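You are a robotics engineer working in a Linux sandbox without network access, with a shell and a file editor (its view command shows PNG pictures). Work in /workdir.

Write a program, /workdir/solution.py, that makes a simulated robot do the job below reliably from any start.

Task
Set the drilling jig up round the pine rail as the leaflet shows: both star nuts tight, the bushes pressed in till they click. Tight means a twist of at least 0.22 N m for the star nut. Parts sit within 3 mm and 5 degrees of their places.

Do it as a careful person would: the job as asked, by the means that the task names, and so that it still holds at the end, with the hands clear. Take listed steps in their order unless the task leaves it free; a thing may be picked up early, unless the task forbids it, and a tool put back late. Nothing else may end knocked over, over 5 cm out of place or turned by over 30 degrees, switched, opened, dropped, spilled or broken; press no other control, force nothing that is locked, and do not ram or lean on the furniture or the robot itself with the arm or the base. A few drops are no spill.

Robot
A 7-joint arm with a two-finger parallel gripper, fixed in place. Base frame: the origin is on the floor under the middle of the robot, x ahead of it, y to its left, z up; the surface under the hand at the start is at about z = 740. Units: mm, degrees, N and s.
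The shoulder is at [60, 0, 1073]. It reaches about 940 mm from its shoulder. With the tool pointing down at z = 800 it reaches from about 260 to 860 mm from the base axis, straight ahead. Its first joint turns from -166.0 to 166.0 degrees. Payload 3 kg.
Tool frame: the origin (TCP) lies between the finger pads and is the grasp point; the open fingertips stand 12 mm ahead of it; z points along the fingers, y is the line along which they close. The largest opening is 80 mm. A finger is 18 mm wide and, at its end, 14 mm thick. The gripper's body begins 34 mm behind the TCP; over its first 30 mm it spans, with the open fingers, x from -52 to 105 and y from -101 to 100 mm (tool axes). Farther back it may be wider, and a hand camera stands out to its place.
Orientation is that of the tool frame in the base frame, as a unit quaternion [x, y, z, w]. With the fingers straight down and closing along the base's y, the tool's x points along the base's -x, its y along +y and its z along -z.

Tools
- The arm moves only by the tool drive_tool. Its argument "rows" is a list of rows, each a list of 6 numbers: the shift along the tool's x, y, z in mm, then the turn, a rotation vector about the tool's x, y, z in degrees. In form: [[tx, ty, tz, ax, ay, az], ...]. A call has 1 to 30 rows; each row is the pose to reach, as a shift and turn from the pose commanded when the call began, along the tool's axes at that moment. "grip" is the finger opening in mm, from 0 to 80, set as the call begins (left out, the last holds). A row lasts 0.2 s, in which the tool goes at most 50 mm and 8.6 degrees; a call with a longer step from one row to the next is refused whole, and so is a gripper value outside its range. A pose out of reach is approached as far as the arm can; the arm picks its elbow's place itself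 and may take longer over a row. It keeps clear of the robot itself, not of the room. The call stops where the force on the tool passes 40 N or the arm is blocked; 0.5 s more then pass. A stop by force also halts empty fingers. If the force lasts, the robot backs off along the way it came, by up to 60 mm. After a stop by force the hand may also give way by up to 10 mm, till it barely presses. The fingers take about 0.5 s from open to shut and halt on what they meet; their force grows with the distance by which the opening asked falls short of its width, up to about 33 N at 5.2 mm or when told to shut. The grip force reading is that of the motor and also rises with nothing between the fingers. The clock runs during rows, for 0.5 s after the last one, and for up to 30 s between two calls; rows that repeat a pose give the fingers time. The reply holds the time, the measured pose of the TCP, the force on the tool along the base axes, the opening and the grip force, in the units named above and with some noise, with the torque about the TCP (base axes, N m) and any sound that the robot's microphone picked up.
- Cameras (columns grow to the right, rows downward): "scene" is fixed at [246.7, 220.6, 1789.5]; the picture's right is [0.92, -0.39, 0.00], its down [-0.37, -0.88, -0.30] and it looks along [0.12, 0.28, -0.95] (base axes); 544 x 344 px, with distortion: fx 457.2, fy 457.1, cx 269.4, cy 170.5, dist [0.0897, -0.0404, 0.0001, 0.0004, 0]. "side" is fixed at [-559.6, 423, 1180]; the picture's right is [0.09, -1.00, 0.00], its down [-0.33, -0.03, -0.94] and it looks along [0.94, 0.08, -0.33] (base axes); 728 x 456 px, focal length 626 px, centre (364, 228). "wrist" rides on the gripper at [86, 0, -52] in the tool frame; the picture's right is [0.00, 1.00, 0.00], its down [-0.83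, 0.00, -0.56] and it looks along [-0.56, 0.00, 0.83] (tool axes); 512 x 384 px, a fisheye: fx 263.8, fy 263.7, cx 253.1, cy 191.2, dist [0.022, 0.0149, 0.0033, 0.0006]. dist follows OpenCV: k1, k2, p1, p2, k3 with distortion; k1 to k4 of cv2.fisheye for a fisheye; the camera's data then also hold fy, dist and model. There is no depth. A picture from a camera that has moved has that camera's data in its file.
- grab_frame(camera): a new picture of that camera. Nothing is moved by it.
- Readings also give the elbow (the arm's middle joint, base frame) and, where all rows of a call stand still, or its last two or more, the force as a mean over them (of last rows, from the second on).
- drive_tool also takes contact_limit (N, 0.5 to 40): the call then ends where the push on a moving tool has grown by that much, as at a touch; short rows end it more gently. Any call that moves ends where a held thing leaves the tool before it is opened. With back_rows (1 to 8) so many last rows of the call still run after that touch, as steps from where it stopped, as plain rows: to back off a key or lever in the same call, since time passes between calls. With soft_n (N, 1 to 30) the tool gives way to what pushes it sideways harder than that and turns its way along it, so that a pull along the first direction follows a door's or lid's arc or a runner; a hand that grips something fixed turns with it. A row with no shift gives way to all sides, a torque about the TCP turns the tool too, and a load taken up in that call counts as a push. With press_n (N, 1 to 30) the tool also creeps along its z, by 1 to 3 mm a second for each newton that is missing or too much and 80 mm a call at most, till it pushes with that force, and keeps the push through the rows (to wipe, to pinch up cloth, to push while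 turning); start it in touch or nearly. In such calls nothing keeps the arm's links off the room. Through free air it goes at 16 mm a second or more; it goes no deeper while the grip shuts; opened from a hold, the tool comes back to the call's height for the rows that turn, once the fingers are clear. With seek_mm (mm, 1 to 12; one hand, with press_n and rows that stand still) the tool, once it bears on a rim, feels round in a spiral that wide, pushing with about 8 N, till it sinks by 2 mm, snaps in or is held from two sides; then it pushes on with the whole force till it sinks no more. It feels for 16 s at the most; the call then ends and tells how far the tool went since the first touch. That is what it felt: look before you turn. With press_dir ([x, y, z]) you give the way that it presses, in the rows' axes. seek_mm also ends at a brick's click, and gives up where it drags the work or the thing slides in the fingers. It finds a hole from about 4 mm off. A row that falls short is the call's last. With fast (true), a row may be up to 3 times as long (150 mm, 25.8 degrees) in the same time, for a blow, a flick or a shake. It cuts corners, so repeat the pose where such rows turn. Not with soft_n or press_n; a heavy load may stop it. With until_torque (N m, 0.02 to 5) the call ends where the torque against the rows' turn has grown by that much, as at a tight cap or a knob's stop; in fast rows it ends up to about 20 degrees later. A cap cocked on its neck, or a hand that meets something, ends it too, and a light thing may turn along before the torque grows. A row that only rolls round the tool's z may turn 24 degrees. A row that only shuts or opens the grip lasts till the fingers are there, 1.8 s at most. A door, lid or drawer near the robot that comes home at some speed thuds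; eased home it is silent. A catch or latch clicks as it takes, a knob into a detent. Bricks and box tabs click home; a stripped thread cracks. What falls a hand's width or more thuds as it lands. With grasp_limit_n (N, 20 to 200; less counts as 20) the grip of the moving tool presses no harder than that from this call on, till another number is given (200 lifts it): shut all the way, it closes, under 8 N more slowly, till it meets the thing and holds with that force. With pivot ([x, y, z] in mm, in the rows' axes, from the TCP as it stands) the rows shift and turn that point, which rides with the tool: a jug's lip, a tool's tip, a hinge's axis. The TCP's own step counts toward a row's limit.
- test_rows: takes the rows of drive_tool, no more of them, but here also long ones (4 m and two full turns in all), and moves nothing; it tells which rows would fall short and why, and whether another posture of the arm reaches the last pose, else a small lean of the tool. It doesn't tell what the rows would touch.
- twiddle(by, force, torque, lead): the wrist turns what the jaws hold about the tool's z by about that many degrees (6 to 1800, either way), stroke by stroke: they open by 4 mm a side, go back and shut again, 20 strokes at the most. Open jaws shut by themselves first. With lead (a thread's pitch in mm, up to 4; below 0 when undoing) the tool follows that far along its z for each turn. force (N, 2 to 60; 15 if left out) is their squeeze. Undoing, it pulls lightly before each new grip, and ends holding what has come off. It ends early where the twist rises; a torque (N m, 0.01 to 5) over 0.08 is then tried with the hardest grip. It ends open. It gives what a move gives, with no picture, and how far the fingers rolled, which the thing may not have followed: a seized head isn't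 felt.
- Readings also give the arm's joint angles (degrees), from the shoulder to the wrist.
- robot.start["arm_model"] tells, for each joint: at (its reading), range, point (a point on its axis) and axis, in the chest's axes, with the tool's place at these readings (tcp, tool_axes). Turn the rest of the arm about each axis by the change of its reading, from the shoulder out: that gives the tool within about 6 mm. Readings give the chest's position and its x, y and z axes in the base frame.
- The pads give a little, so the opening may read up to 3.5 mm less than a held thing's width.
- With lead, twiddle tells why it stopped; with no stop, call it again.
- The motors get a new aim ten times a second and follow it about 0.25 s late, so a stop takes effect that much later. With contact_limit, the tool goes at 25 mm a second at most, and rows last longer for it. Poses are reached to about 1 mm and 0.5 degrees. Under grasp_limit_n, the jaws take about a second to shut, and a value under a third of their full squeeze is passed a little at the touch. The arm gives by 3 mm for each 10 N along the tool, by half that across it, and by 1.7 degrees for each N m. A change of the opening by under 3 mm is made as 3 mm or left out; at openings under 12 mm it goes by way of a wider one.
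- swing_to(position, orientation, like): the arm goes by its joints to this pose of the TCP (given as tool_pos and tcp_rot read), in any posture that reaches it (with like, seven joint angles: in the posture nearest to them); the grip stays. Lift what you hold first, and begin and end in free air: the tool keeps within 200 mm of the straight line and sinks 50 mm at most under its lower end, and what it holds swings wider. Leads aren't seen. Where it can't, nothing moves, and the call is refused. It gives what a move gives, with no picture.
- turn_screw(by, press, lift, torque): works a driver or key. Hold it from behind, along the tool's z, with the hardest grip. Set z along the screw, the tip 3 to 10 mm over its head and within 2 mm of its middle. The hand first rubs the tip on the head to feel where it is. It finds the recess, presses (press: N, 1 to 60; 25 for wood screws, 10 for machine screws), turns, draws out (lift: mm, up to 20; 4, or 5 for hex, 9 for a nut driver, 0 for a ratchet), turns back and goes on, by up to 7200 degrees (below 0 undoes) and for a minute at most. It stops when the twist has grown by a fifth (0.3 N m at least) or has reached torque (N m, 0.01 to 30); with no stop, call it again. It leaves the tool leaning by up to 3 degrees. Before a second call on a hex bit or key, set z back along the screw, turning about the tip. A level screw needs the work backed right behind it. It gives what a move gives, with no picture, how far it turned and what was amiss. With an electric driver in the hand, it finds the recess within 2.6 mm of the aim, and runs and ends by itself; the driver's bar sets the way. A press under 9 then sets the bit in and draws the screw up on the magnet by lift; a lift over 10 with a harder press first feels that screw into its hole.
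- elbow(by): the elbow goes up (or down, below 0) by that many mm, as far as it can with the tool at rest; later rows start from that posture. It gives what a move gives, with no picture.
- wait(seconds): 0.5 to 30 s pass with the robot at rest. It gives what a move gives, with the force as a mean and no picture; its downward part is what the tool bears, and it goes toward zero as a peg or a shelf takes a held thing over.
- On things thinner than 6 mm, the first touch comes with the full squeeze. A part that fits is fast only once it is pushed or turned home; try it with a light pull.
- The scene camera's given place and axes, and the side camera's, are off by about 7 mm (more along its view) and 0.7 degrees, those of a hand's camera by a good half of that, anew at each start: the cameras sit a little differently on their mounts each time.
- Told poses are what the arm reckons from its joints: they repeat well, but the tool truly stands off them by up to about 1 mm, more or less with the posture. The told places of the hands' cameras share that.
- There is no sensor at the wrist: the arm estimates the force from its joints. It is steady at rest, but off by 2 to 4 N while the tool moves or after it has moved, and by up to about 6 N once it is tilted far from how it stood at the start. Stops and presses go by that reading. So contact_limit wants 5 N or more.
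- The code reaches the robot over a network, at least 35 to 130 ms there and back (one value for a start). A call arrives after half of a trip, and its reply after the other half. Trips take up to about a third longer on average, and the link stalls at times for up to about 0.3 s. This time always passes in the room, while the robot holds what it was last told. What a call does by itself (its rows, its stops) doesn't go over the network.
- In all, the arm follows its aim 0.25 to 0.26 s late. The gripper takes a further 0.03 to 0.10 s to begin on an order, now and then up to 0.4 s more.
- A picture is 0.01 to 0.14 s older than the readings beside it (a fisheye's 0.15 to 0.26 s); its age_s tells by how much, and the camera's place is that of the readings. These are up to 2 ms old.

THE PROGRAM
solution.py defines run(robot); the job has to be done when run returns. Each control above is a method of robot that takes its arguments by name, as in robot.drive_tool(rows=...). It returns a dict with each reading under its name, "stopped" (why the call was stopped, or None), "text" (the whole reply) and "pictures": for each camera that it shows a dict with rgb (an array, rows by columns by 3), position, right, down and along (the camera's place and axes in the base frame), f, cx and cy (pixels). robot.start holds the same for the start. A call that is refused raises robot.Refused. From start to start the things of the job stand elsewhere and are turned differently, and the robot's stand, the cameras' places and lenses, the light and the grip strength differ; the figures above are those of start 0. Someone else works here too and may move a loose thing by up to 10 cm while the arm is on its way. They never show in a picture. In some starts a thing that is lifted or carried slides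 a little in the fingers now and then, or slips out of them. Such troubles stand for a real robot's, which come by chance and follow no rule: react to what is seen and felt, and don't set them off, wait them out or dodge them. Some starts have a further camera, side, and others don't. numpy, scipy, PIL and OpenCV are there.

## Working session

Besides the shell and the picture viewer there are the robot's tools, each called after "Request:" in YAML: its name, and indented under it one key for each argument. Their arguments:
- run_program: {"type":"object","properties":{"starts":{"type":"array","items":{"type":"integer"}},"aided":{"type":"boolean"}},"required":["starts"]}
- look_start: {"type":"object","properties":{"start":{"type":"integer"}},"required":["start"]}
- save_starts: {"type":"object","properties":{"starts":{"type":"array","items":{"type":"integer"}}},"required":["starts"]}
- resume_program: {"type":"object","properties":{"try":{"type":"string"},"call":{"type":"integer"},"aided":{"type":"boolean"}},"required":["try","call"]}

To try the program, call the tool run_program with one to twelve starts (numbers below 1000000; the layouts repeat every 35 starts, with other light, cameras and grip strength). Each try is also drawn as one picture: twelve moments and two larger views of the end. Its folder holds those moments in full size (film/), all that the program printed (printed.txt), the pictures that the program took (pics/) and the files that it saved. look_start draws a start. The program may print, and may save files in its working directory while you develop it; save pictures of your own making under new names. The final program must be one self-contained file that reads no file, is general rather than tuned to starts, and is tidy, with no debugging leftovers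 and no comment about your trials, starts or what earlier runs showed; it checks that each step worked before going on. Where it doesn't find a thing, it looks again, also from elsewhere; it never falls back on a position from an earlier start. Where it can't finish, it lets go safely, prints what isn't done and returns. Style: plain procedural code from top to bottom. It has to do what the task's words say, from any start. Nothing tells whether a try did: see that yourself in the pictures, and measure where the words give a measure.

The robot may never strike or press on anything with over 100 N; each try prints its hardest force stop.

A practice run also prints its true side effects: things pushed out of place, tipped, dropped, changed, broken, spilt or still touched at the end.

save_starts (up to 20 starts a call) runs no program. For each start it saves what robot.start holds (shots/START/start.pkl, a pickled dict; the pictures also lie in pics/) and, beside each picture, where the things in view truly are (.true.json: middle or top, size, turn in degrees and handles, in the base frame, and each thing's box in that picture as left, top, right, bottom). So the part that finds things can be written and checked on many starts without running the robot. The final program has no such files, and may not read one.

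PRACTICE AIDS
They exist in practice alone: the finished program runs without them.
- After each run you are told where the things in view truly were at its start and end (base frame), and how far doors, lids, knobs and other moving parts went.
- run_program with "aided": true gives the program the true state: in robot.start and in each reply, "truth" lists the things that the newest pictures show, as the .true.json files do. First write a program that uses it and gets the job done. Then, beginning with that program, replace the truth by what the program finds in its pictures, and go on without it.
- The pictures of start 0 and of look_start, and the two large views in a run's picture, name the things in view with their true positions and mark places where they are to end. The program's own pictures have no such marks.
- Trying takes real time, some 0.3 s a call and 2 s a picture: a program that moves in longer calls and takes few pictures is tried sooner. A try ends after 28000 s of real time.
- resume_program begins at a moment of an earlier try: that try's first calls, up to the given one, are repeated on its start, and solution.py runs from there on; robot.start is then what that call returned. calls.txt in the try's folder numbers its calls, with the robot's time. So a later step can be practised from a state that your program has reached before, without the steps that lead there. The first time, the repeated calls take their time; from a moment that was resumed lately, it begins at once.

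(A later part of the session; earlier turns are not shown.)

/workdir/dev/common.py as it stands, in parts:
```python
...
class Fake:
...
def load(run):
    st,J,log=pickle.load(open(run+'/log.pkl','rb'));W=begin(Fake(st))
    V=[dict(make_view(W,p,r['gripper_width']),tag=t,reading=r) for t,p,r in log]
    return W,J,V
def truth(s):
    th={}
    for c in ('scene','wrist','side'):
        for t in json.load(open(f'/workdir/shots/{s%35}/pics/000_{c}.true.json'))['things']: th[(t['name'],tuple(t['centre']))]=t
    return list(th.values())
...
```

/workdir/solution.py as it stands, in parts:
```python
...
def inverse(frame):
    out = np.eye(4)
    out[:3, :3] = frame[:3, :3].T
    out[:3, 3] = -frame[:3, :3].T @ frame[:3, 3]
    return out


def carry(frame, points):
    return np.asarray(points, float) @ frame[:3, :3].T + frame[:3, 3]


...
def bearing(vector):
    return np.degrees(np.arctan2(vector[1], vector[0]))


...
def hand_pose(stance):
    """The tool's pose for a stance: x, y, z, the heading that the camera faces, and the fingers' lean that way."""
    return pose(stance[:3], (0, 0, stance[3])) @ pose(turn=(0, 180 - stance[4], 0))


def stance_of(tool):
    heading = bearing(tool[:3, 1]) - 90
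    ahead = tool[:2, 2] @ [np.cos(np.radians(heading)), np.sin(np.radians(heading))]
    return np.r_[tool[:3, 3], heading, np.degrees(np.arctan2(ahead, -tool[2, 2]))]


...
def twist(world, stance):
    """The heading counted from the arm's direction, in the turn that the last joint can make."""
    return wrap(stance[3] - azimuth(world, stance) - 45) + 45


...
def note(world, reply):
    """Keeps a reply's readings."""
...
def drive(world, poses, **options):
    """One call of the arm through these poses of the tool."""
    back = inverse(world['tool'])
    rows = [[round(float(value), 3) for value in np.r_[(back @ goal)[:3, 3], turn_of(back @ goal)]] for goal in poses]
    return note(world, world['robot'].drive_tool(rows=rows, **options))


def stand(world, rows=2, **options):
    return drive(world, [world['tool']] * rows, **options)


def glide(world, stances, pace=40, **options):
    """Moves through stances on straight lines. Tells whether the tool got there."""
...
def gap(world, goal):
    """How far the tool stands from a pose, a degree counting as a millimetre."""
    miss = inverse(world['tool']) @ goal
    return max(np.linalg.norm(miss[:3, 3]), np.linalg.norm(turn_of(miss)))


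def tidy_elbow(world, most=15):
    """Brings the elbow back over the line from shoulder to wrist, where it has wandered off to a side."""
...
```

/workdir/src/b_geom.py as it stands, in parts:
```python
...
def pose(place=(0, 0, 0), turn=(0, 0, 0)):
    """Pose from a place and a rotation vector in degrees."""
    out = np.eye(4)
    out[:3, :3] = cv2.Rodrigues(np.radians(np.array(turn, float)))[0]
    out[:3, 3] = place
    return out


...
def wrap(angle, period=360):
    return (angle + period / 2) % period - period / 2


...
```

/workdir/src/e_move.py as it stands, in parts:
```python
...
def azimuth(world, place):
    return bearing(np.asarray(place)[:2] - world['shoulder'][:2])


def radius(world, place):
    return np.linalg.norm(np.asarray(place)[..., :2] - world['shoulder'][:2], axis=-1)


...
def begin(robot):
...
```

View /workdir/start0/pics/000_scene.png

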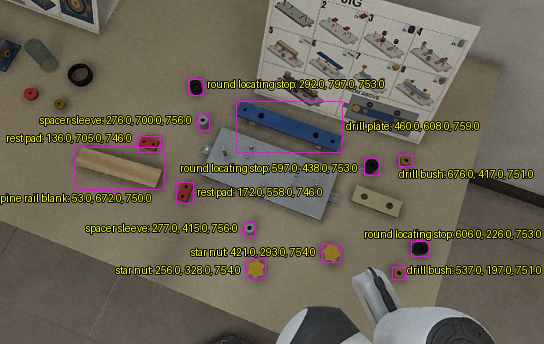

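```bash
cd /workdir; cat dev/g4.py dev/g5.py dev/g6.py; cat dev/tile.py; ls runs/008_start0 runs/008_start0/*|head -40; cat shots/0/pics/000_scene.true.json | head -c 2500
```

```text
exec(open('dev/common.py').read())
def pads(o,x): return [slab(x[5],s*(o/2+x[3]/2+x[4]),x[0],x[3],x[1],x[2]) for s in SIDES]
D=[]
for run in sorted(glob.glob('runs/008_*')):
    W,J,V=load(run);W['mount'],J=pickle.load(open(run+'/cal.pkl','rb'));D.append((W,V[7:]))
x=np.array([17.5,-6,9.5,9.5,0,0.]);off=np.zeros((6,3))
for it in range(4):
    for j in range(5):
        def cost(a):
            y=x.copy();y[j]=a;t=0
            for (W,V),o in zip(D,off):
                for v in V[:2]:
                    X,px,n,ol=seen_edges(W,v,pads(80,y),v['tool']@pose(o),[],1);d,g=find_edges(v['image'],px,n,3);t+=np.mean(np.minimum(d*d,2))
            return t
        A=x[j]+np.arange(-.8,.9,.1);x[j]=A[np.argmin([cost(a) for a in A])]
    for k,(W,V) in enumerate(D):
        off[k],s,c=fit_edges(W,[(v,pads(80,x),lambda n,v=v:v['tool']@pose(n),[]) for v in V],[2,2,2],[4,3,2,2],1)
    m=off.mean(0);print(x.round(2),m.round(2),s);x[1:3]+=m[2];off[:,2]-=m[2]
print(off.round(2))
exec(open('dev/common.py').read())
KN={'rest pad':'pad','round locating stop':'stop','pine rail blank':'rail','spacer sleeve':'sleeve','drill plate':'plate','drill bush':'bush','star nut':'nut'}
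pts={}
for run in sorted(glob.glob('runs/008_*')):
    s=int(run.split('start')[1]);W,J,V=load(run);W['mount'],J=pickle.load(open(run+'/cal.pkl','rb'))
    items=[(KN[t['name']],SHAPES[KN[t['name']]],pose((*t['centre'][:2],t['foot_top_z'][0]),(0,0,t['yaw']))) for t in truth(s) if t['name'] in KN and not t['tilt']]+[('base',BASE[:1],J),('holder',[slab(250,0,110,36,0,14)],J)]
    acc={}
    for v in V[1:]:
        C=camera_of(W,v);P=carry(C,W['rays']);eye=C[:3,3]
        fg=entry(finger_shape(80),v['tool'],eye,P,2)<1e5
        L=np.log(cv2.GaussianBlur(v['image'],(0,0),.8)+4)
        F=np.dstack([L[...,0]-L[...,1],L[...,2]-L[...,1],L[...,1]])
        g=carry(inverse(J),eye+(P-eye)*((740-eye[2])/(P[...,2:]-eye[2])))
        tb=(abs(g[...,0])<430)&(abs(g[...,1])<250)&~fg&in_frame(v,np.dstack(np.meshgrid(np.arange(512),np.arange(384))),4)&(P[...,2]<eye[2])
        ms=[]
        for k,sh,T in items:
            m=(entry(sh,T,eye,P)<1e5);tb&=~cv2.dilate(m.astype(np.uint8),np.ones((5,5))).astype(bool);ms.append((k,cv2.erode((m&~fg).astype(np.uint8),np.ones((4,4))).astype(bool)))
        ref=np.median(F[tb],0)
        acc.setdefault('table',[]).append((F[tb]-ref)[::20])
        for k,m in ms: acc.setdefault(k,[]).append(F[m]-ref)
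    print(s,ref.round(2))
    for k in acc: pts.setdefault(k,[]).append(np.vstack(acc[k]))
col={'pad':(0,0,255),'stop':(0,0,0),'rail':(60,130,200),'sleeve':(255,0,255),'plate':(200,80,0),'bush':(0,140,0),'nut':(0,220,255),'base':(150,150,150),'table':(255,255,0),'holder':(0,255,100)}
M=np.full((800,1400,3),255,np.uint8)
for k,l in pts.items():
    a=np.vstack(l);print(k,[np.percentile(a[:,i],[3,20,50,80,97]).round(2).tolist() for i in range(3)])
    a=a[np.random.permutation(len(a))[:4000]]
    for r,b,g in a:
        cv2.circle(M,(int(300+r*300),int(300-b*300)),0,col[k]);cv2.circle(M,(int(1200+g*200),int(300-b*300)),0,col[k])
cv2.imwrite('dev/t.png',M)
exec(open('dev/common.py').read())
W,J,V=load('runs/008_start24');W['mount'],J=pickle.load(open('runs/008_start24/cal.pkl','rb'))
FIX=[slab(250,0,110,36,0,14)]+[slab(s*159,0,18,24,0,4) for s in SIDES]+[rod(s*159,0,5,4,8) for s in SIDES]+[slab(s*85,123,10,56,0,14) for s in SIDES]+[slab(s*85,123+t*24.5,10,7,14,20) for s in SIDES for t in SIDES]
PL=J@pose((0,123,14))
out=[]
for k,c in ((10,(230,0,10)),(11,(85,123,10)),(8,(-85,123,10)),(7,(230,0,10)),(4,(230,0,10)),(11,(160,0,10))):
    out.append(draw(W,V[k],[(FIX,J)],carry(J,c),60,4,covers=[(SHAPES['plate'],PL),(BASE,J)]))
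cv2.imwrite('dev/t.png',np.vstack([np.hstack(out[:3]),np.hstack(out[3:])]))
import sys,cv2,numpy as np
# tile.py out cols scale [crop x0,y0,x1,y1|-] files
out,cols,sc,crop=sys.argv[1],int(sys.argv[2]),float(sys.argv[3]),sys.argv[4]
ims=[]
for f in sys.argv[5:]:
    im=cv2.imread(f)
    if crop!='-':
        x0,y0,x1,y1=map(int,crop.split(','));im=im[y0:y1,x0:x1]
    im=cv2.resize(im,None,fx=sc,fy=sc,interpolation=cv2.INTER_CUBIC if sc>=1 else cv2.INTER_AREA)
    cv2.putText(im,f.split('/')[-1][:-4],(3,14),0,0.45,(255,0,255),1)
    ims.append(im)
H=max(i.shape[0] for i in ims);W=max(i.shape[1] for i in ims);rows=-(-len(ims)//cols)
M=np.zeros((H*rows,W*cols,3),np.uint8)
for j,im in enumerate(ims): M[(j//cols)*H:(j//cols)*H+im.shape[0],(j%cols)*W:(j%cols)*W+im.shape[1]]=im
cv2.imwrite(out,M)
runs/008_start0/cal.pkl
runs/008_start0/calls.txt
runs/008_start0/film.png
runs/008_start0/log.pkl
runs/008_start0/printed.txt
runs/008_start0/solution.py

runs/008_start0:
cal.pkl
calls.txt
film
film.png
log.pkl
pics
printed.txt
solution.py

runs/008_start0/film:
00_0s.png
01_6s.png
02_6s.png
03_13s.png
04_13s.png
05_20s.png
06_20s.png
07_25s.png
08_25s.png
09_32s.png
10_32s.png
11_37s.png

runs/008_start0/pics:
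000_scene.json
000_scene.png
000_side.json
000_side.png
000_wrist.json
000_wrist.png
002_wrist.json
002_wrist.png
{"time_s": 0.0, "things": [{"name": "rest pad", "centre": [172.0, 558.0, 746.0], "size": [26.0, 42.0, 12.0], "yaw": 138.0, "tilt": 0, "foot_top_z": [740.0, 752.0], "box": [176, 182, 193, 203]}, {"name": "rest pad", "centre": [136.0, 705.0, 746.0], "size": [26.0, 42.0, 12.0], "yaw": 49.0, "tilt": 0, "foot_top_z": [740.0, 752.0], "box": [138, 136, 160, 152]}, {"name": "round locating stop", "centre": [606.0, 226.0, 753.0], "size": [30.0, 30.0, 27.0], "yaw": -100.0, "tilt": 0, "foot_top_z": [740.0, 767.0], "box": [411, 241, 429, 256]}, {"name": "round locating stop", "centre": [597.0, 438.0, 753.0], "size": [30.0, 30.0, 27.0], "yaw": 110.0, "tilt": 0, "foot_top_z": [740.0, 767.0], "box": [364, 158, 379, 175]}, {"name": "round locating stop", "centre": [292.0, 797.0, 753.0], "size": [30.0, 30.0, 27.0], "yaw": 25.0, "tilt": 0, "foot_top_z": [740.0, 767.0], "box": [189, 79, 203, 95]}, {"name": "pine rail blank", "centre": [53.0, 672.0, 750.0], "size": [200.0, 45.0, 20.0], "yaw": 140.0, "tilt": 0, "foot_top_z": [740.0, 760.0], "box": [74, 147, 164, 189]}, {"name": "spacer sleeve", "centre": [276.0, 700.0, 756.0], "size": [24.0, 24.0, 32.0], "yaw": -157.0, "tilt": 0, "foot_top_z": [740.0, 772.0], "box": [198, 115, 209, 130]}, {"name": "spacer sleeve", "centre": [277.0, 415.0, 756.0], "size": [24.0, 24.0, 32.0], "yaw": 74.0, "tilt": 0, "foot_top_z": [740.0, 772.0], "box": [244, 223, 255, 236]}, {"name": "drill plate", "centre": [460.0, 608.0, 759.0], "size": [260.0, 40.0, 10.0], "yaw": -45.0, "tilt": 0, "foot_top_z": [754.0, 764.0], "box": [236, 101, 342, 152]}, {"name": "drill bush", "centre": [676.0, 417.0, 751.0], "size": [24.0, 24.0, 23.0], "yaw": -89.0, "tilt": 0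, "foot_top_z": [740.0, 763.0], "box": [399, 155, 412, 166]}, {"name": "drill bush", "centre": [537.0, 197.0, 751.0], "size": [24.0, 24.0, 23.0], "yaw": 174.0, "tilt": 0, "foot_top_z": [740.0, 763.0], "box": [392, 267, 405, 279]}, {"name": "star nut", "centre": [256.0, 328.0, 754.0], "size": [40.0, 36.0, 28.0], "yaw": 178.0, "tilt": 0, "foot_top_z": [740.0, 768.0], "box": [247, 259, 265, 278]}, {"name": "star nut", "centre": [421.0, 293.0, 754.0], "size": [40.0, 36.0, 28.0], "yaw": 24.0, "tilt": 0, "foot_top_z": [740.0, 768.0], "box": [322, 244, 340, 262]}]}
```

```bash
cd /workdir; cat > dev/r0.py <<'E'
exec(open('dev/common.py').read())
KN={'rest pad':'pad','round locating stop':'stop','pine rail blank':'rail','spacer sleeve':'sleeve','drill plate':'plate','drill bush':'bush','star nut':'nut'}
for s in range(35):
    st=pickle.load(open(f'shots/{s}/start.pkl','rb'));W=begin(Fake(st))
    T=[t for t in truth(s) if t['name'] in KN]
    pl=[t for t in T if t['name']=='drill plate'][0]
    J = pose((*pl['centre'][:2], 740), (0, 0, pl['yaw'])) @ pose((0, -123, 0))
    r=sorted([(int(radius(W,t['centre'])),KN[t['name']]) for t in T])
    print(s,len(T),'jig r',int(radius(W,J[:3,3])),'az',int(azimuth(W,J[:3,3])),'rel',int(wrap(pl['yaw']+90-azimuth(W,J[:3,3]))),'plate',int(radius(W,pl['centre'])),r[0],r[-3:],[KN[t['name']] for t in T if t['tilt']])
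E
python3 dev/r0.py
```

```text
0 13 jig r 607 az 59 rel -14 plate 727 (381, 'nut') [(732, 'sleeve'), (743, 'bush'), (829, 'stop')] []
1 13 jig r 639 az 67 rel -22 plate 754 (498, 'nut') [(801, 'pad'), (834, 'sleeve'), (871, 'stop')] []
2 13 jig r 522 az 0 rel 0 plate 645 (335, 'nut') [(696, 'sleeve'), (758, 'bush'), (786, 'stop')] []
3 13 jig r 609 az 30 rel 14 plate 728 (423, 'rail') [(764, 'sleeve'), (776, 'sleeve'), (875, 'nut')] []
4 13 jig r 607 az 59 rel -14 plate 727 (425, 'stop') [(835, 'stop'), (839, 'stop'), (875, 'pad')] ['bush']
5 13 jig r 609 az 30 rel 14 plate 729 (351, 'stop') [(740, 'bush'), (795, 'bush'), (867, 'stop')] []
6 13 jig r 523 az -4 rel 4 plate 646 (352, 'pad') [(681, 'sleeve'), (731, 'nut'), (739, 'bush')] []
7 13 jig r 607 az 58 rel -13 plate 727 (421, 'pad') [(774, 'stop'), (783, 'pad'), (789, 'sleeve')] []
8 13 jig r 523 az -4 rel 4 plate 646 (318, 'stop') [(742, 'bush'), (779, 'pad'), (832, 'nut')] []
9 13 jig r 589 az 44 rel 0 plate 712 (394, 'stop') [(796, 'bush'), (798, 'pad'), (807, 'pad')] []
10 13 jig r 641 az 40 rel 4 plate 763 (435, 'stop') [(763, 'stop'), (791, 'bush'), (832, 'sleeve')] []
11 13 jig r 522 az 0 rel 0 plate 645 (396, 'rail') [(710, 'bush'), (725, 'stop'), (760, 'pad')] []
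12 13 jig r 609 az 30 rel 14 plate 729 (399, 'rail') [(784, 'sleeve'), (790, 'stop'), (817, 'pad')] []
13 13 jig r 592 az 39 rel 5 plate 714 (468, 'nut') [(793, 'stop'), (795, 'sleeve'), (819, 'stop')] []
14 13 jig r 523 az -4 rel 4 plate 646 (407, 'sleeve') [(695, 'bush'), (731, 'sleeve'), (758, 'stop')] []
15 13 jig r 581 az 10 rel -10 plate 703 (417, 'nut') [(789, 'bush'), (820, 'pad'), (888, 'stop')] []
16 13 jig r 642 az 49 rel -4 plate 764 (442, 'bush') [(821, 'nut'), (830, 'stop'), (839, 'stop')] []
17 13 jig r 639 az 44 rel 0 plate 762 (461, 'pad') [(799, 'stop'), (805, 'stop'), (881, 'bush')] []
18 13 jig r 597 az 35 rel 9 plate 719 (505, 'bush') [(777, 'pad'), (800, 'nut'), (828, 'stop')] []
19 13 jig r 591 az 39 rel 5 plate 714 (401, 'nut') [(761, 'nut'), (792, 'bush'), (793, 'sleeve')] []
20 13 jig r 544 az 16 rel -16 plate 663 (338, 'stop') [(793, 'nut'), (793, 'pad'), (848, 'pad')] []
21 13 jig r 589 az 44 rel 0 plate 712 (421, 'pad') [(746, 'pad'), (761, 'bush'), (831, 'rail')] []
22 13 jig r 523 az -4 rel 4 plate 646 (362, 'rail') [(722, 'sleeve'), (749, 'stop'), (795, 'stop')] []
23 13 jig r 522 az 0 rel 0 plate 645 (417, 'sleeve') [(696, 'bush'), (750, 'nut'), (764, 'pad')] []
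24 13 jig r 522 az 0 rel 0 plate 645 (369, 'sleeve') [(674, 'stop'), (715, 'nut'), (836, 'rail')] []
25 13 jig r 523 az -4 rel 4 plate 646 (396, 'pad') [(769, 'pad'), (788, 'rail'), (803, 'stop')] []
26 13 jig r 546 az -54 rel 9 plate 668 (348, 'sleeve') [(728, 'pad'), (744, 'bush'), (768, 'nut')] []
27 13 jig r 592 az 39 rel 5 plate 714 (369, 'rail') [(766, 'pad'), (782, 'bush'), (825, 'stop')] []
28 13 jig r 530 az -10 rel 10 plate 651 (364, 'pad') [(688, 'stop'), (698, 'nut'), (798, 'bush')] []
29 13 jig r 639 az 44 rel 0 plate 762 (459, 'nut') [(818, 'pad'), (837, 'stop'), (870, 'stop')] []
30 13 jig r 530 az -10 rel 10 plate 652 (339, 'pad') [(707, 'pad'), (717, 'bush'), (758, 'nut')] []
31 13 jig r 530 az -10 rel 10 plate 651 (361, 'sleeve') [(718, 'pad'), (749, 'nut'), (878, 'stop')] []
32 13 jig r 541 az -15 rel 15 plate 660 (368, 'sleeve') [(749, 'stop'), (760, 'nut'), (769, 'stop')] []
33 13 jig r 589 az 44 rel 0 plate 712 (354, 'sleeve') [(775, 'nut'), (789, 'pad'), (791, 'stop')] []
34 13 jig r 541 az -15 rel 15 plate 661 (413, 'rail') [(727, 'bush'), (778, 'nut'), (828, 'stop')] []
```

```bash
cd /workdir; cat > dev/mk6.py <<'E'
exec(open('dev/common.py').read())
s=int(sys.argv[1])
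M,J=pickle.load(open(f'runs/008_start{s}/cal.pkl','rb'))
KN={'rest pad':'pad','round locating stop':'stop','pine rail blank':'rail','spacer sleeve':'sleeve','drill plate':'plate','drill bush':'bush','star nut':'nut'}
T=[(KN[t['name']],t['centre'][:2],t['foot_top_z'][0],t['yaw']) for t in truth(s) if t['name'] in KN]
src=''.join(open(f).read() for f in sorted(glob.glob('/workdir/src/*.py')))
open('solution.py','w').write(src+f'\nJ=np.array({J.tolist()})\nMOUNT=np.array({M.tolist()})\nT={T}\n'+open(sys.argv[2]).read())
E
cat > dev/x6.py <<'E'
import pickle
def run(robot):
    world = begin(robot); world['mount']=MOUNT
    log = []
    def snap(tag):
        pic = robot.grab_frame(camera='wrist')
        log.append((tag, pic['pictures']['wrist'], {k: v for k, v in world['reading'].items() if k not in ('pictures',)}))
        pickle.dump((robot.start, J, log), open('log.pkl', 'wb'))
    jy = bearing(J[:3,0])
    def pick_head(p, yaw, period):
        hs=[yaw+k*period for k in range(-6,7)]
        return min(hs,key=lambda h:abs(twist(world,np.r_[p[:2],0,h,0])-20))
    def settle(st):
        goal=hand_pose(st)
        for _ in range(2):
            if gap(world,goal)<0.25: break
            drive(world,[goal,goal])
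    def say(tag):
        r=world['reading']; print(tag, carry(inverse(J),world['tool'][:3,3]).round(1), r['ft_force'], r['gripper_width'], r['stopped'], [ (k,r[k]) for k in r if 'sound' in k or 'heard' in k])
    order=[('pad',(-62,0,16),17.5),('pad',(62,0,16),17.5)]+[('stop',(x,y,16),21) for x,y in STOP_PLACES]+[('sleeve',(s*113,0,16),27) for s in SIDES]+[('rail',(0,0,28),17),('plate',(0,0,48),13.5)]+[('nut',(s*113,0,58),26) for s in SIDES]+[('bush',(s*70,0,48.5),23) for s in SIDES]
    left=list(T)
    for kind,seat,h in order:
        t=[t for t in left if t[0]==kind][0]; left.remove(t)
        p=np.array(t[1],float); yaw=t[3]; off=0
        if kind=='pad': head=pick_head(p,yaw+90,180); ph=jy+90
        elif kind in('rail','plate'):
            head=pick_head(p,yaw,180); ph=jy+180
        elif kind=='nut': head=pick_head(p,yaw,60); ph=jy+90
        else: head=pick_head(p,jy+90,180); ph=jy+90 if kind!='bush' else jy+180
        if kind=='rail': p=p-31*np.array([np.cos(np.radians(head)),np.sin(np.radians(head))]); off=31
        z=t[2]+h
        op={'pad':44,'stop':48,'sleeve':42,'rail':66,'plate':60,'nut':56,'bush':42}[kind]
        glide(world,[np.r_[world['tool'][:2,3],max(870,world['tool'][2,3]),stance_of(world['tool'])[3:]],np.r_[p,870,head,0]],grip=op); tidy_elbow(world)
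        glide(world,[np.r_[p,z+50,head,0]]); snap('pre '+kind)
        glide(world,[np.r_[p,z,head,0]],pace=12); settle(np.r_[p,z,head,0])
        stand(world,3,grip=0); say('grip '+kind); snap('grip '+kind)
        q=carry(J,np.add(seat,(off,0,h)))
        glide(world,[np.r_[p,870,head,0],np.r_[q[:2],870,ph,0]]); tidy_elbow(world)
        hov={'pad':8,'stop':17,'sleeve':53.5,'rail':15,'plate':21.5,'nut':11.5,'bush':9.5}[kind]+5
        glide(world,[np.r_[q[:2],q[2]+hov,ph,0]],pace=15); settle(np.r_[q[:2],q[2]+hov,ph,0]); say('hover'); snap('hover '+kind)
        glide(world,[np.r_[q[:2],q[2]-2,ph,0]],pace=4,contact_limit=6); say('down'); snap('down '+kind)
        if kind=='nut':
            for k in range(3):
                r=note(world,robot.twiddle(by=1800,torque=0.3,lead=1.25)); print(r['text']); say('tw'); snap('twiddled')
                if 'tight' in r['text'] or r['stopped']: break
        if kind=='bush':
            r=stand(world,10,press_n=28); print(r['text']); say('press')
        stand(world,2,grip=min(80,world['opening']+12))
        here=stance_of(world['tool'])
        glide(world,[here+[0,0,50,0,0]],pace=15); snap('after '+kind)
    glide(world,[here+[0,0,150,0,0]],grip=80); snap('end')
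E
python3 dev/mk6.py 26 dev/x6.py
```

```text
(no output)
```

Request:
run_program:
  starts: [26]
  aided: true

```text
start 26: the program ran to its end; ended at 630 s after 251 calls; force stops 0; side effects: none; picture: runs/009_start26/film.png
truly, at the start (base frame, mm): rest pad middle [633.0, -449.0, 746.0], turned 36.0 degrees; rest pad middle [563.0, -376.0, 746.0], turned 57.0 degrees; round locating stop middle [71.0, -530.0, 753.0], turned -145.0 degrees; round locating stop middle [95.0, -712.0, 753.0], turned 74.0 degrees; round locating stop middle [444.0, -236.0, 753.0], turned 14.0 degrees; pine rail blank middle [648.0, -249.0, 750.0], turned -163.0 degrees; spacer sleeve middle [389.0, -114.0, 756.0], turned -179.0 degrees; spacer sleeve middle [282.0, -381.0, 756.0], turned 11.0 degrees; drill plate middle [467.0, -530.0, 759.0], turned -135.0 degrees; drill bush middle [264.0, -716.0, 751.0], turned -3.0 degrees; drill bush middle [114.0, -602.0, 751.0], turned 68.0 degrees; star nut middle [127.0, -490.0, 754.0], turned -162.0 degrees; star nut middle [205.0, -755.0, 754.0], turned -127.0 degrees
truly, at the end (base frame, mm): rest pad middle [424.0, -399.0, 762.0], turned 45.0 degrees; rest pad middle [336.0, -487.0, 762.0], turned 45.0 degrees; round locating stop middle [451.0, -427.0, 769.0], turned -146.0 degrees; round locating stop middle [363.0, -514.0, 769.0], turned 75.0 degrees; round locating stop middle [353.0, -417.0, 769.0], turned 17.0 degrees; pine rail blank middle [380.0, -445.0, 778.0], turned -135.0 degrees; spacer sleeve middle [460.0, -363.0, 772.0], turned -174.0 degrees; spacer sleeve middle [300.0, -524.0, 772.0], turned 11.0 degrees; drill plate middle [379.0, -443.0, 793.0], turned -135.0 degrees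; drill bush middle [429.0, -394.0, 802.0], turned 86.0 degrees; drill bush middle [329.0, -494.0, 804.0], turned 159.0 degrees; star nut middle [460.0, -363.0, 812.0], turned 164.0 degrees; star nut middle [300.0, -523.0, 812.0], turned -136.0 degrees; jig leaflet middle [514.0, -760.0, 873.0], turned -124.0 degrees
, -139.1, 1287.1]
chest position: [-0.1, 0.0, 1072.9]
chest axes: [[1.0, 0.0, 0.0], [0.0, 1.0, 0.0], [0.0, 0.0, 1.0]]
fingers rolled: 900.0
strokes: 6
tw [113.2  -0.6  85.8] [-1.1, -0.8, 0.9] 54.6 None []
time: 572.1
tool_pos: [299.2, -523.3, 825.3]
tcp_rot: [0.131, 0.991, 0.004, -0.007]
ft_force: [-1.2, 0.4, -1.3]
mean force: [-1.05, 0.31, -1.13]
torque: [0.03, -0.04, -0.03]
gripper_width: 54.6
gripper_force: 0.1
joint angles: [-53.2, 27.8, -11.8, 120.9, 9.4, 32.9, -56.6]
elbow: [177.1, -185.0, 1315.1]
chest position: [-0.1, 0.0, 1072.9]
chest axes: [[1.0, 0.0, 0.0], [0.0, 1.0, 0.0], [0.0, 0.0, 1.0]]
fingers rolled: 209.0
strokes: 4
stopped: the twist at the wrist rose to the torque asked for
tw [113.2  -0.8  85.1] [-1.2, 0.4, -1.3] 54.6 the twist at the wrist rose to the torque asked for []
grip bush [274.5 110.5  22.9] [-0.2, -0.2, -0.7] 22.6 None []
hover [-69.9  -0.1  86.1] [0.6, 0.4, -0.4] 22.6 None []
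down [-70.   -0.6  79.2] [-0.3, 1.7, 2.3] 22.6 stopped in row 4: the force on the tool changed by as much as was asked; the commanded pose now lies on the row's line, as far along as the tool got []
time: 596.5
tool_pos: [428.9, -393.7, 819.0]
tcp_rot: [-0.382, 0.924, -0.004, 0.002]
ft_force: [-9.2, 11.0, 25.8]
mean force: [-9.15, 10.54, 25.07]
torque: [0.03, 0.22, -0.09]
gripper_width: 22.6
gripper_force: 36.2
joint angles: [-48.3, 23.7, 1.3, 129.3, -1.2, 26.5, -90.9]
elbow: [196.1, -150.0, 1329.0]
joints allow a turn about the tool's z of: [250.0, -160.0]
chest position: [-0.6, 0.5, 1072.9]
chest axes: [[1.0, 0.0, 0.0006], [0.0, 1.0, -0.0005], [-0.0006, 0.0005, 1.0]]
press [-70.1  -0.8  78.8] [-9.2, 11.0, 25.8] 22.6 None []
grip bush [299.8 -75.9  22.3] [-0.6, 0.8, 0.2] 23.2 None []
hover [70.  -0.4 86.6] [-0.3, 0.7, 0.1] 23.2 None []
down [69.7  0.  78.9] [-2.1, 2.3, 1.3] 23.2 stopped in row 4: the force on the tool changed by as much as was asked; the commanded pose now lies on the row's line, as far along as the tool got []
time: 623.9
tool_pos: [328.8, -493.8, 813.3]
tcp_rot: [-0.38, 0.925, -0.006, -0.001]
ft_force: [-9.9, 9.4, 28.8]
mean force: [-8.34, 8.16, 23.11]
torque: [-0.09, -0.08, 0.02]
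gripper_width: 23.2
gripper_force: 35.7
joint angles: [-59.2, 27.0, -2.1, 124.5, 1.7, 27.9, -107.3]
elbow: [168.0, -188.0, 1316.8]
joints allow a turn about the tool's z of: [260.0, -140.0]
chest position: [-0.4, 0.6, 1073.1]
chest axes: [[1.0, 0.0, 0.0005], [0.0, 1.0, -0.0006], [-0.0005, 0.0006, 1.0]]
press [71.4 -0.8 73.1] [-9.9, 9.4, 28.8] 23.2 None []
```

```bash
cd /workdir; grep -v -E '^(chest|elbow|joint|tcp_rot|gripper_|ft_force|joints allow)' runs/009_start26/printed.txt | cut -c1-170 | sed 's/: the force on the tool changed.*//' | head -120
```

```text
grip pad [-175.9  182.1   17.2] [0.1, -0.5, 0.6] 25.1 None []
hover [-62.3  -0.6  46.4] [-0.5, -0.6, 1.3] 25.1 None []
down [-62.6  -0.4  41. ] [-1.4, 2.0, 2.1] 25.1 stopped in row 3
grip pad [-177.5   81.4   17.2] [0.4, -0.5, 2.0] 25.1 None []
hover [62.2  0.1 46.8] [-0.6, 1.7, -0.5] 25.1 None []
down [62.5 -0.1 40.5] [0.5, 0.3, 1.8] 25.1 stopped in row 4
grip stop [ 279.3 -157.5   21.7] [0.5, 0.6, -0.1] 28.8 None []
hover [-62.6  38.5  59.4] [0.2, 0.7, 0.0] 28.8 None []
down [-62.   38.2  37.5] [-0.4, 0.2, 2.0] 28.8 stopped in row 9
grip stop [390.9 -11.   20.8] [0.0, 0.1, 1.1] 29.4 None []
hover [61.7 38.3 59.1] [0.3, 0.2, 0.6] 29.4 None []
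down [62.  38.5 36.7] [-1.3, 0.3, 1.7] 29.4 stopped in row 9
grip stop [-192.  -101.2   21.5] [-1.0, -0.3, 1.5] 29.1 None []
hover [  0.2 -38.8  59.2] [-1.0, 0.7, -0.2] 29.1 None []
down [  0.2 -38.4  53.1] [-0.8, 0.4, 0.3] 29.1 stopped in row 4
grip sleeve [-239.7 -227.3   27.1] [-0.6, -0.6, 1.8] 22.9 None []
hover [-112.4   -0.5  101.6] [-0.3, 0.3, 0.5] 22.9 None []
down [-112.5   -0.8   95.1] [-1.3, -0.4, 0.0] 22.9 stopped in row 3
grip sleeve [  24.9 -113.6   27. ] [0.2, -0.5, -0.1] 22.9 None []
hover [112.5  -0.7 101.4] [-0.3, 0.1, 1.8] 22.9 None []
down [113.4  -0.3  42.4] [-0.6, 1.1, 5.4] 22.9 None []
grip rail [-300.4   37.7   17.3] [-0.8, -0.7, -0.1] 44.6 None []
hover [30.8  0.  65.3] [0.1, 0.3, 0.4] 44.6 None []
down [31.6  0.5 45.4] [-0.4, 0.7, 1.3] 44.6 stopped in row 8
grip plate [ -0.5 122.1  27. ] [-0.7, -0.2, 1.9] 39.7 None []
hover [-0.2  0.  87.7] [-1.0, 0.4, -0.4] 39.7 None []
down [ 0.1 -0.3 70.1] [-0.1, 0.9, -2.8] 39.7 stopped in row 7
grip nut [ 211.7 -145.7   25.9] [1.2, 0.7, 1.4] 35.3 None []
hover [-113.     0.2  100.5] [-0.1, 0.1, -0.5] 35.3 None []
down [-112.9    0.3   91.3] [0.0, -0.7, 1.2] 35.3 stopped in row 4
time: 283.6
tool_pos: [459.8, -363.6, 829.1]
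mean force: [0.1, -0.35, 0.02]
torque: [-0.08, 0.09, 0.01]
fingers rolled: 1040.0
strokes: 7
tw [-113.3   -0.2   88.9] [0.2, -0.5, 0.0] 54.6 None []
time: 346.6
tool_pos: [460.4, -363.6, 826.2]
mean force: [-1.12, 0.36, 0.09]
torque: [0.0, -0.08, -0.1]
fingers rolled: 900.0
strokes: 6
tw [-113.7    0.2   86. ] [-0.7, 0.5, 0.1] 54.6 None []
time: 382.7
tool_pos: [459.6, -363.9, 824.7]
mean force: [-0.91, 0.17, 0.09]
torque: [0.07, -0.05, -0.06]
fingers rolled: 224.0
strokes: 4
stopped: the twist at the wrist rose to the torque asked for
tw [-1.129e+02 -1.000e-01  8.450e+01] [-1.0, 0.0, 0.0] 54.6 the twist at the wrist rose to the torque asked for []
grip nut [344.2  96.4  25.1] [0.3, -0.7, 0.5] 35.0 None []
hover [112.9   0.  101. ] [0.2, -0.1, 0.1] 35.0 None []
down [113.1   0.3  90.7] [-0.9, 0.2, 2.0] 35.0 stopped in row 4
time: 471.6
tool_pos: [299.9, -523.5, 827.5]
mean force: [-0.75, -0.04, -0.6]
torque: [-0.01, -0.19, 0.04]
fingers rolled: 1060.0
strokes: 7
tw [112.9  -0.2  87.3] [-0.6, 0.0, -0.5] 54.6 None []
time: 536.6
tool_pos: [299.4, -523.4, 826.0]
mean force: [-0.97, -0.74, 0.86]
torque: [0.0, -0.09, 0.0]
fingers rolled: 900.0
strokes: 6
tw [113.2  -0.6  85.8] [-1.1, -0.8, 0.9] 54.6 None []
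time: 572.1
tool_pos: [299.2, -523.3, 825.3]
mean force: [-1.05, 0.31, -1.13]
torque: [0.03, -0.04, -0.03]
fingers rolled: 209.0
strokes: 4
stopped: the twist at the wrist rose to the torque asked for
tw [113.2  -0.8  85.1] [-1.2, 0.4, -1.3] 54.6 the twist at the wrist rose to the torque asked for []
grip bush [274.5 110.5  22.9] [-0.2, -0.2, -0.7] 22.6 None []
hover [-69.9  -0.1  86.1] [0.6, 0.4, -0.4] 22.6 None []
down [-70.   -0.6  79.2] [-0.3, 1.7, 2.3] 22.6 stopped in row 4
time: 596.5
tool_pos: [428.9, -393.7, 819.0]
mean force: [-9.15, 10.54, 25.07]
torque: [0.03, 0.22, -0.09]
press [-70.1  -0.8  78.8] [-9.2, 11.0, 25.8] 22.6 None []
grip bush [299.8 -75.9  22.3] [-0.6, 0.8, 0.2] 23.2 None []
hover [70.  -0.4 86.6] [-0.3, 0.7, 0.1] 23.2 None []
down [69.7  0.  78.9] [-2.1, 2.3, 1.3] 23.2 stopped in row 4
time: 623.9
tool_pos: [328.8, -493.8, 813.3]
mean force: [-8.34, 8.16, 23.11]
torque: [-0.09, -0.08, 0.02]
press [71.4 -0.8 73.1] [-9.9, 9.4, 28.8] 23.2 None []
```

View /workdir/runs/009_start26/film.png

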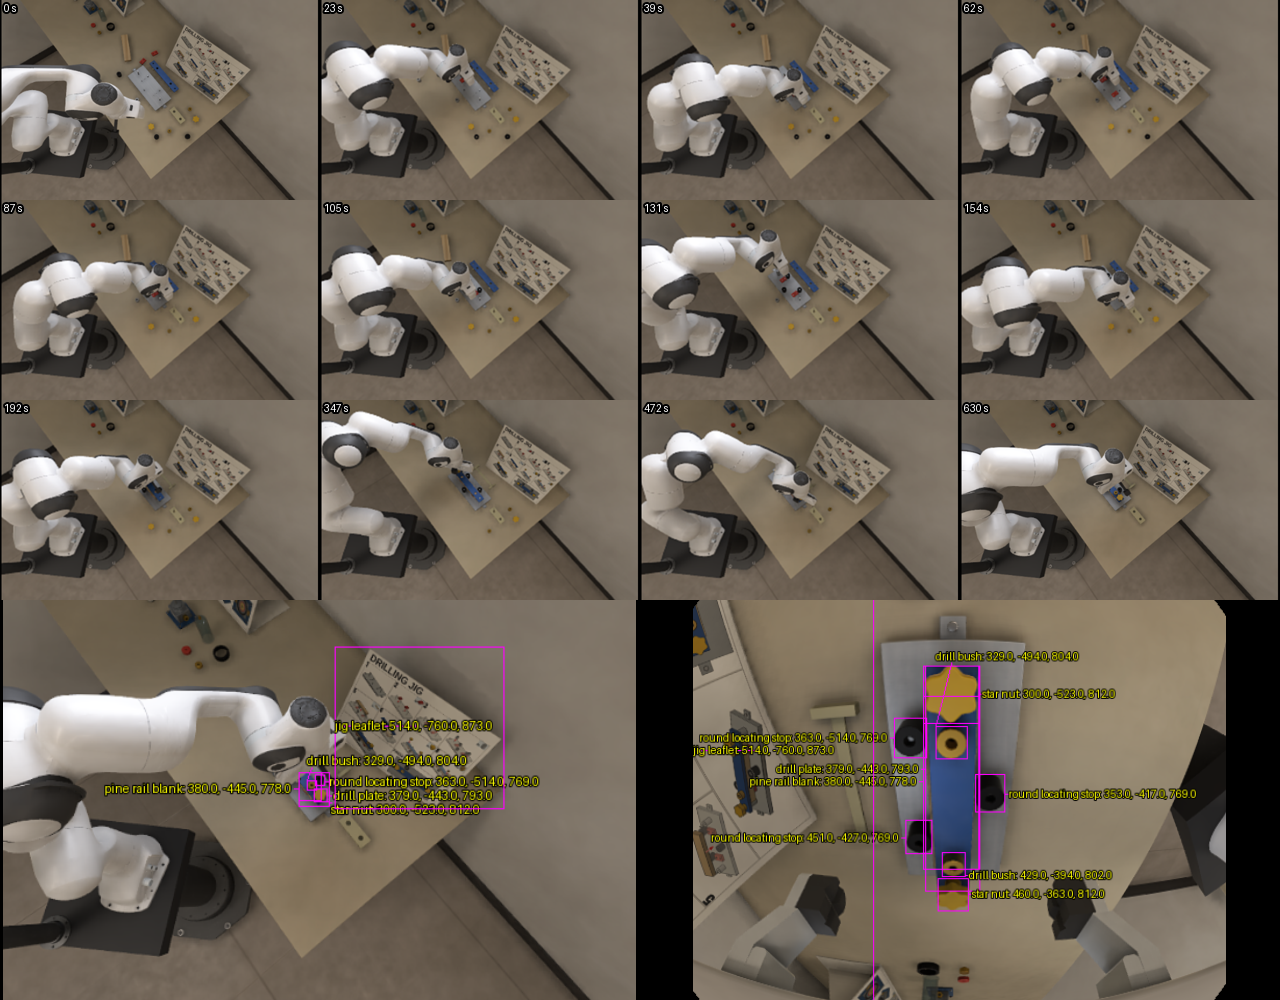

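```bash
cd /workdir; cat > dev/v1.py <<'E'
exec(open('dev/common.py').read())
W,J,V=load(sys.argv[1]);
sel=[v for v in V if any(v['tag'].startswith(a) for a in sys.argv[2].split(','))]
x0,y0,x1,y1=map(int,sys.argv[3].split(','));z=float(sys.argv[4]);cols=int(sys.argv[5])
ims=[]
for v in sel:
    im=cv2.resize((255*(np.clip(v['image'][y0:y1,x0:x1,::-1]/230,0,1))**.75).astype(np.uint8),None,fx=z,fy=z,interpolation=cv2.INTER_CUBIC)
    cv2.putText(im,v['tag'],(3,14),0,0.45,(255,0,255),1);ims.append(im)
while len(ims)%cols: ims.append(ims[0]*0)
cv2.imwrite('dev/t.png',np.vstack([np.hstack(ims[i:i+cols]) for i in range(0,len(ims),cols)]))
E
python3 dev/v1.py runs/009_start26 hover 126,120,386,384 1.4 4
```

```text
(no output)
```

View /workdir/dev/t.png

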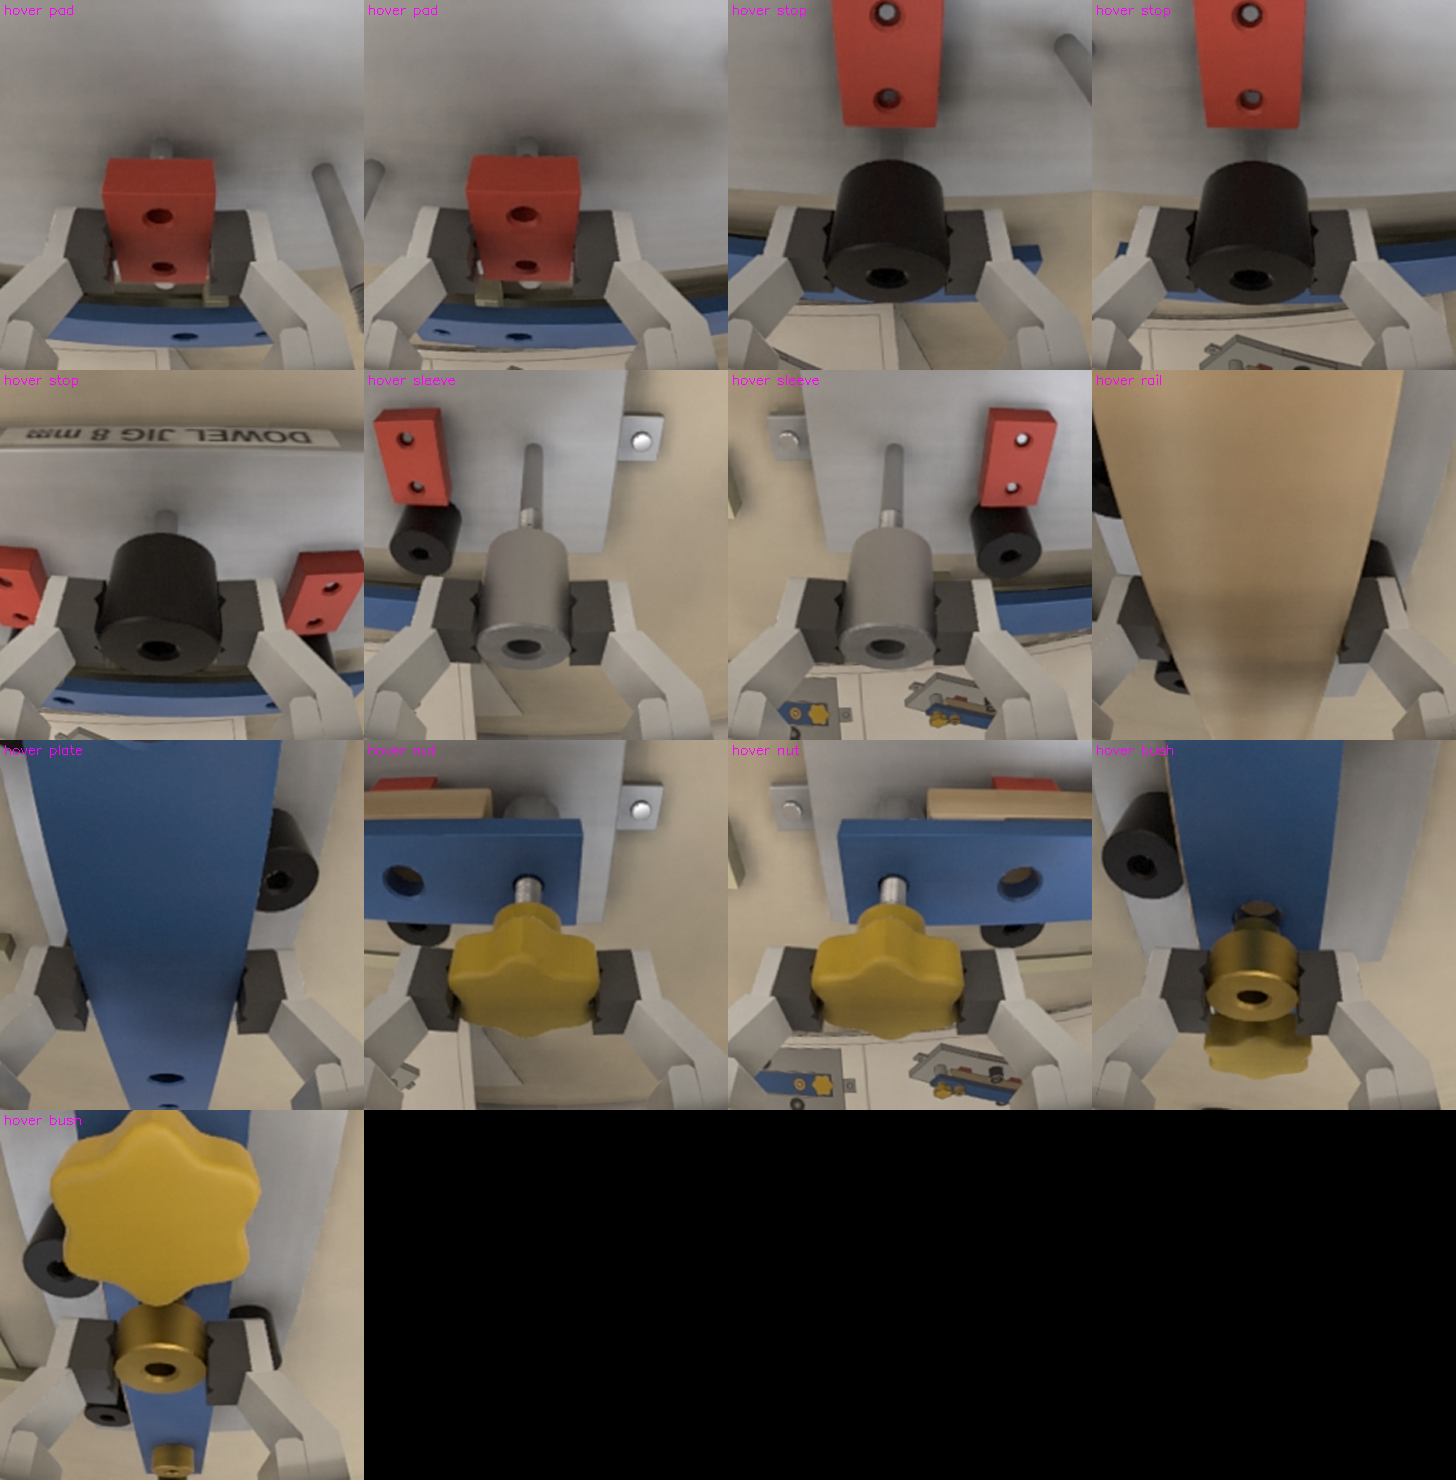

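```bash
cd /workdir; python3 dev/v1.py runs/009_start26 "grip bush,down bush,after bush,end" 176,150,336,380 2.4 4
```

```text
(no output)
```

View /workdir/dev/t.png

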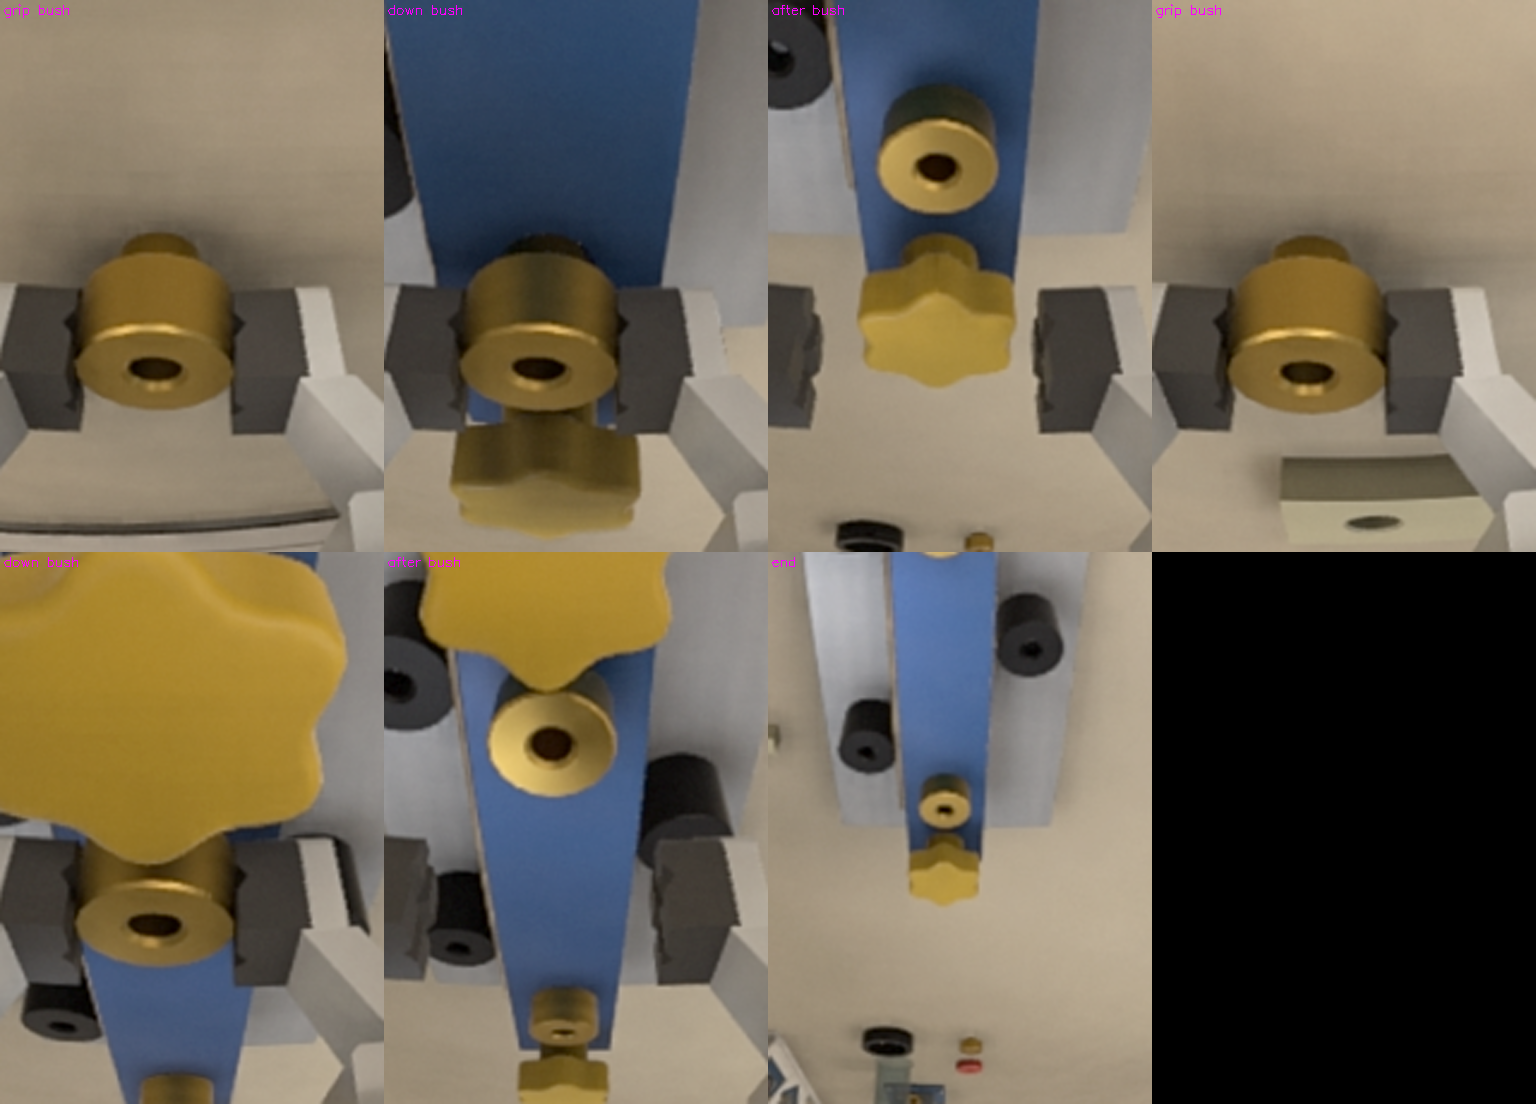

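```bash
cd /workdir; grep -n -i -E 'twiddle|press_n' runs/009_start26/calls.txt | cut -c1-150; tail -32 runs/009_start26/calls.txt | cut -c1-130
```

```text
178:178 283.6 s twiddle
180:180 346.6 s twiddle
182:182 382.7 s twiddle
203:203 471.6 s twiddle
205:205 536.6 s twiddle
207:207 572.1 s twiddle
220 588.6 s drive_tool
221 590.2 s drive_tool
222 591.2 s drive_tool
223 592.2 s drive_tool
224 592.3 s grab_frame
225 593.8 s drive_tool
226 593.9 s grab_frame
227 596.5 s drive_tool
228 598.6 s drive_tool
229 600.4 s drive_tool
230 600.5 s grab_frame
231 604.4 s drive_tool
232 605.8 s drive_tool
233 605.8 s grab_frame
234 607.9 s drive_tool
235 608.9 s drive_tool
236 609.9 s drive_tool
237 611.6 s drive_tool
238 611.7 s grab_frame
239 616.0 s drive_tool
240 617.5 s drive_tool
241 618.5 s drive_tool
242 619.5 s drive_tool
243 619.6 s grab_frame
244 621.1 s drive_tool
245 621.2 s grab_frame
246 623.9 s drive_tool
247 625.9 s drive_tool
248 627.7 s drive_tool
249 627.8 s grab_frame
250 629.4 s drive_tool
251 629.5 s grab_frame
```

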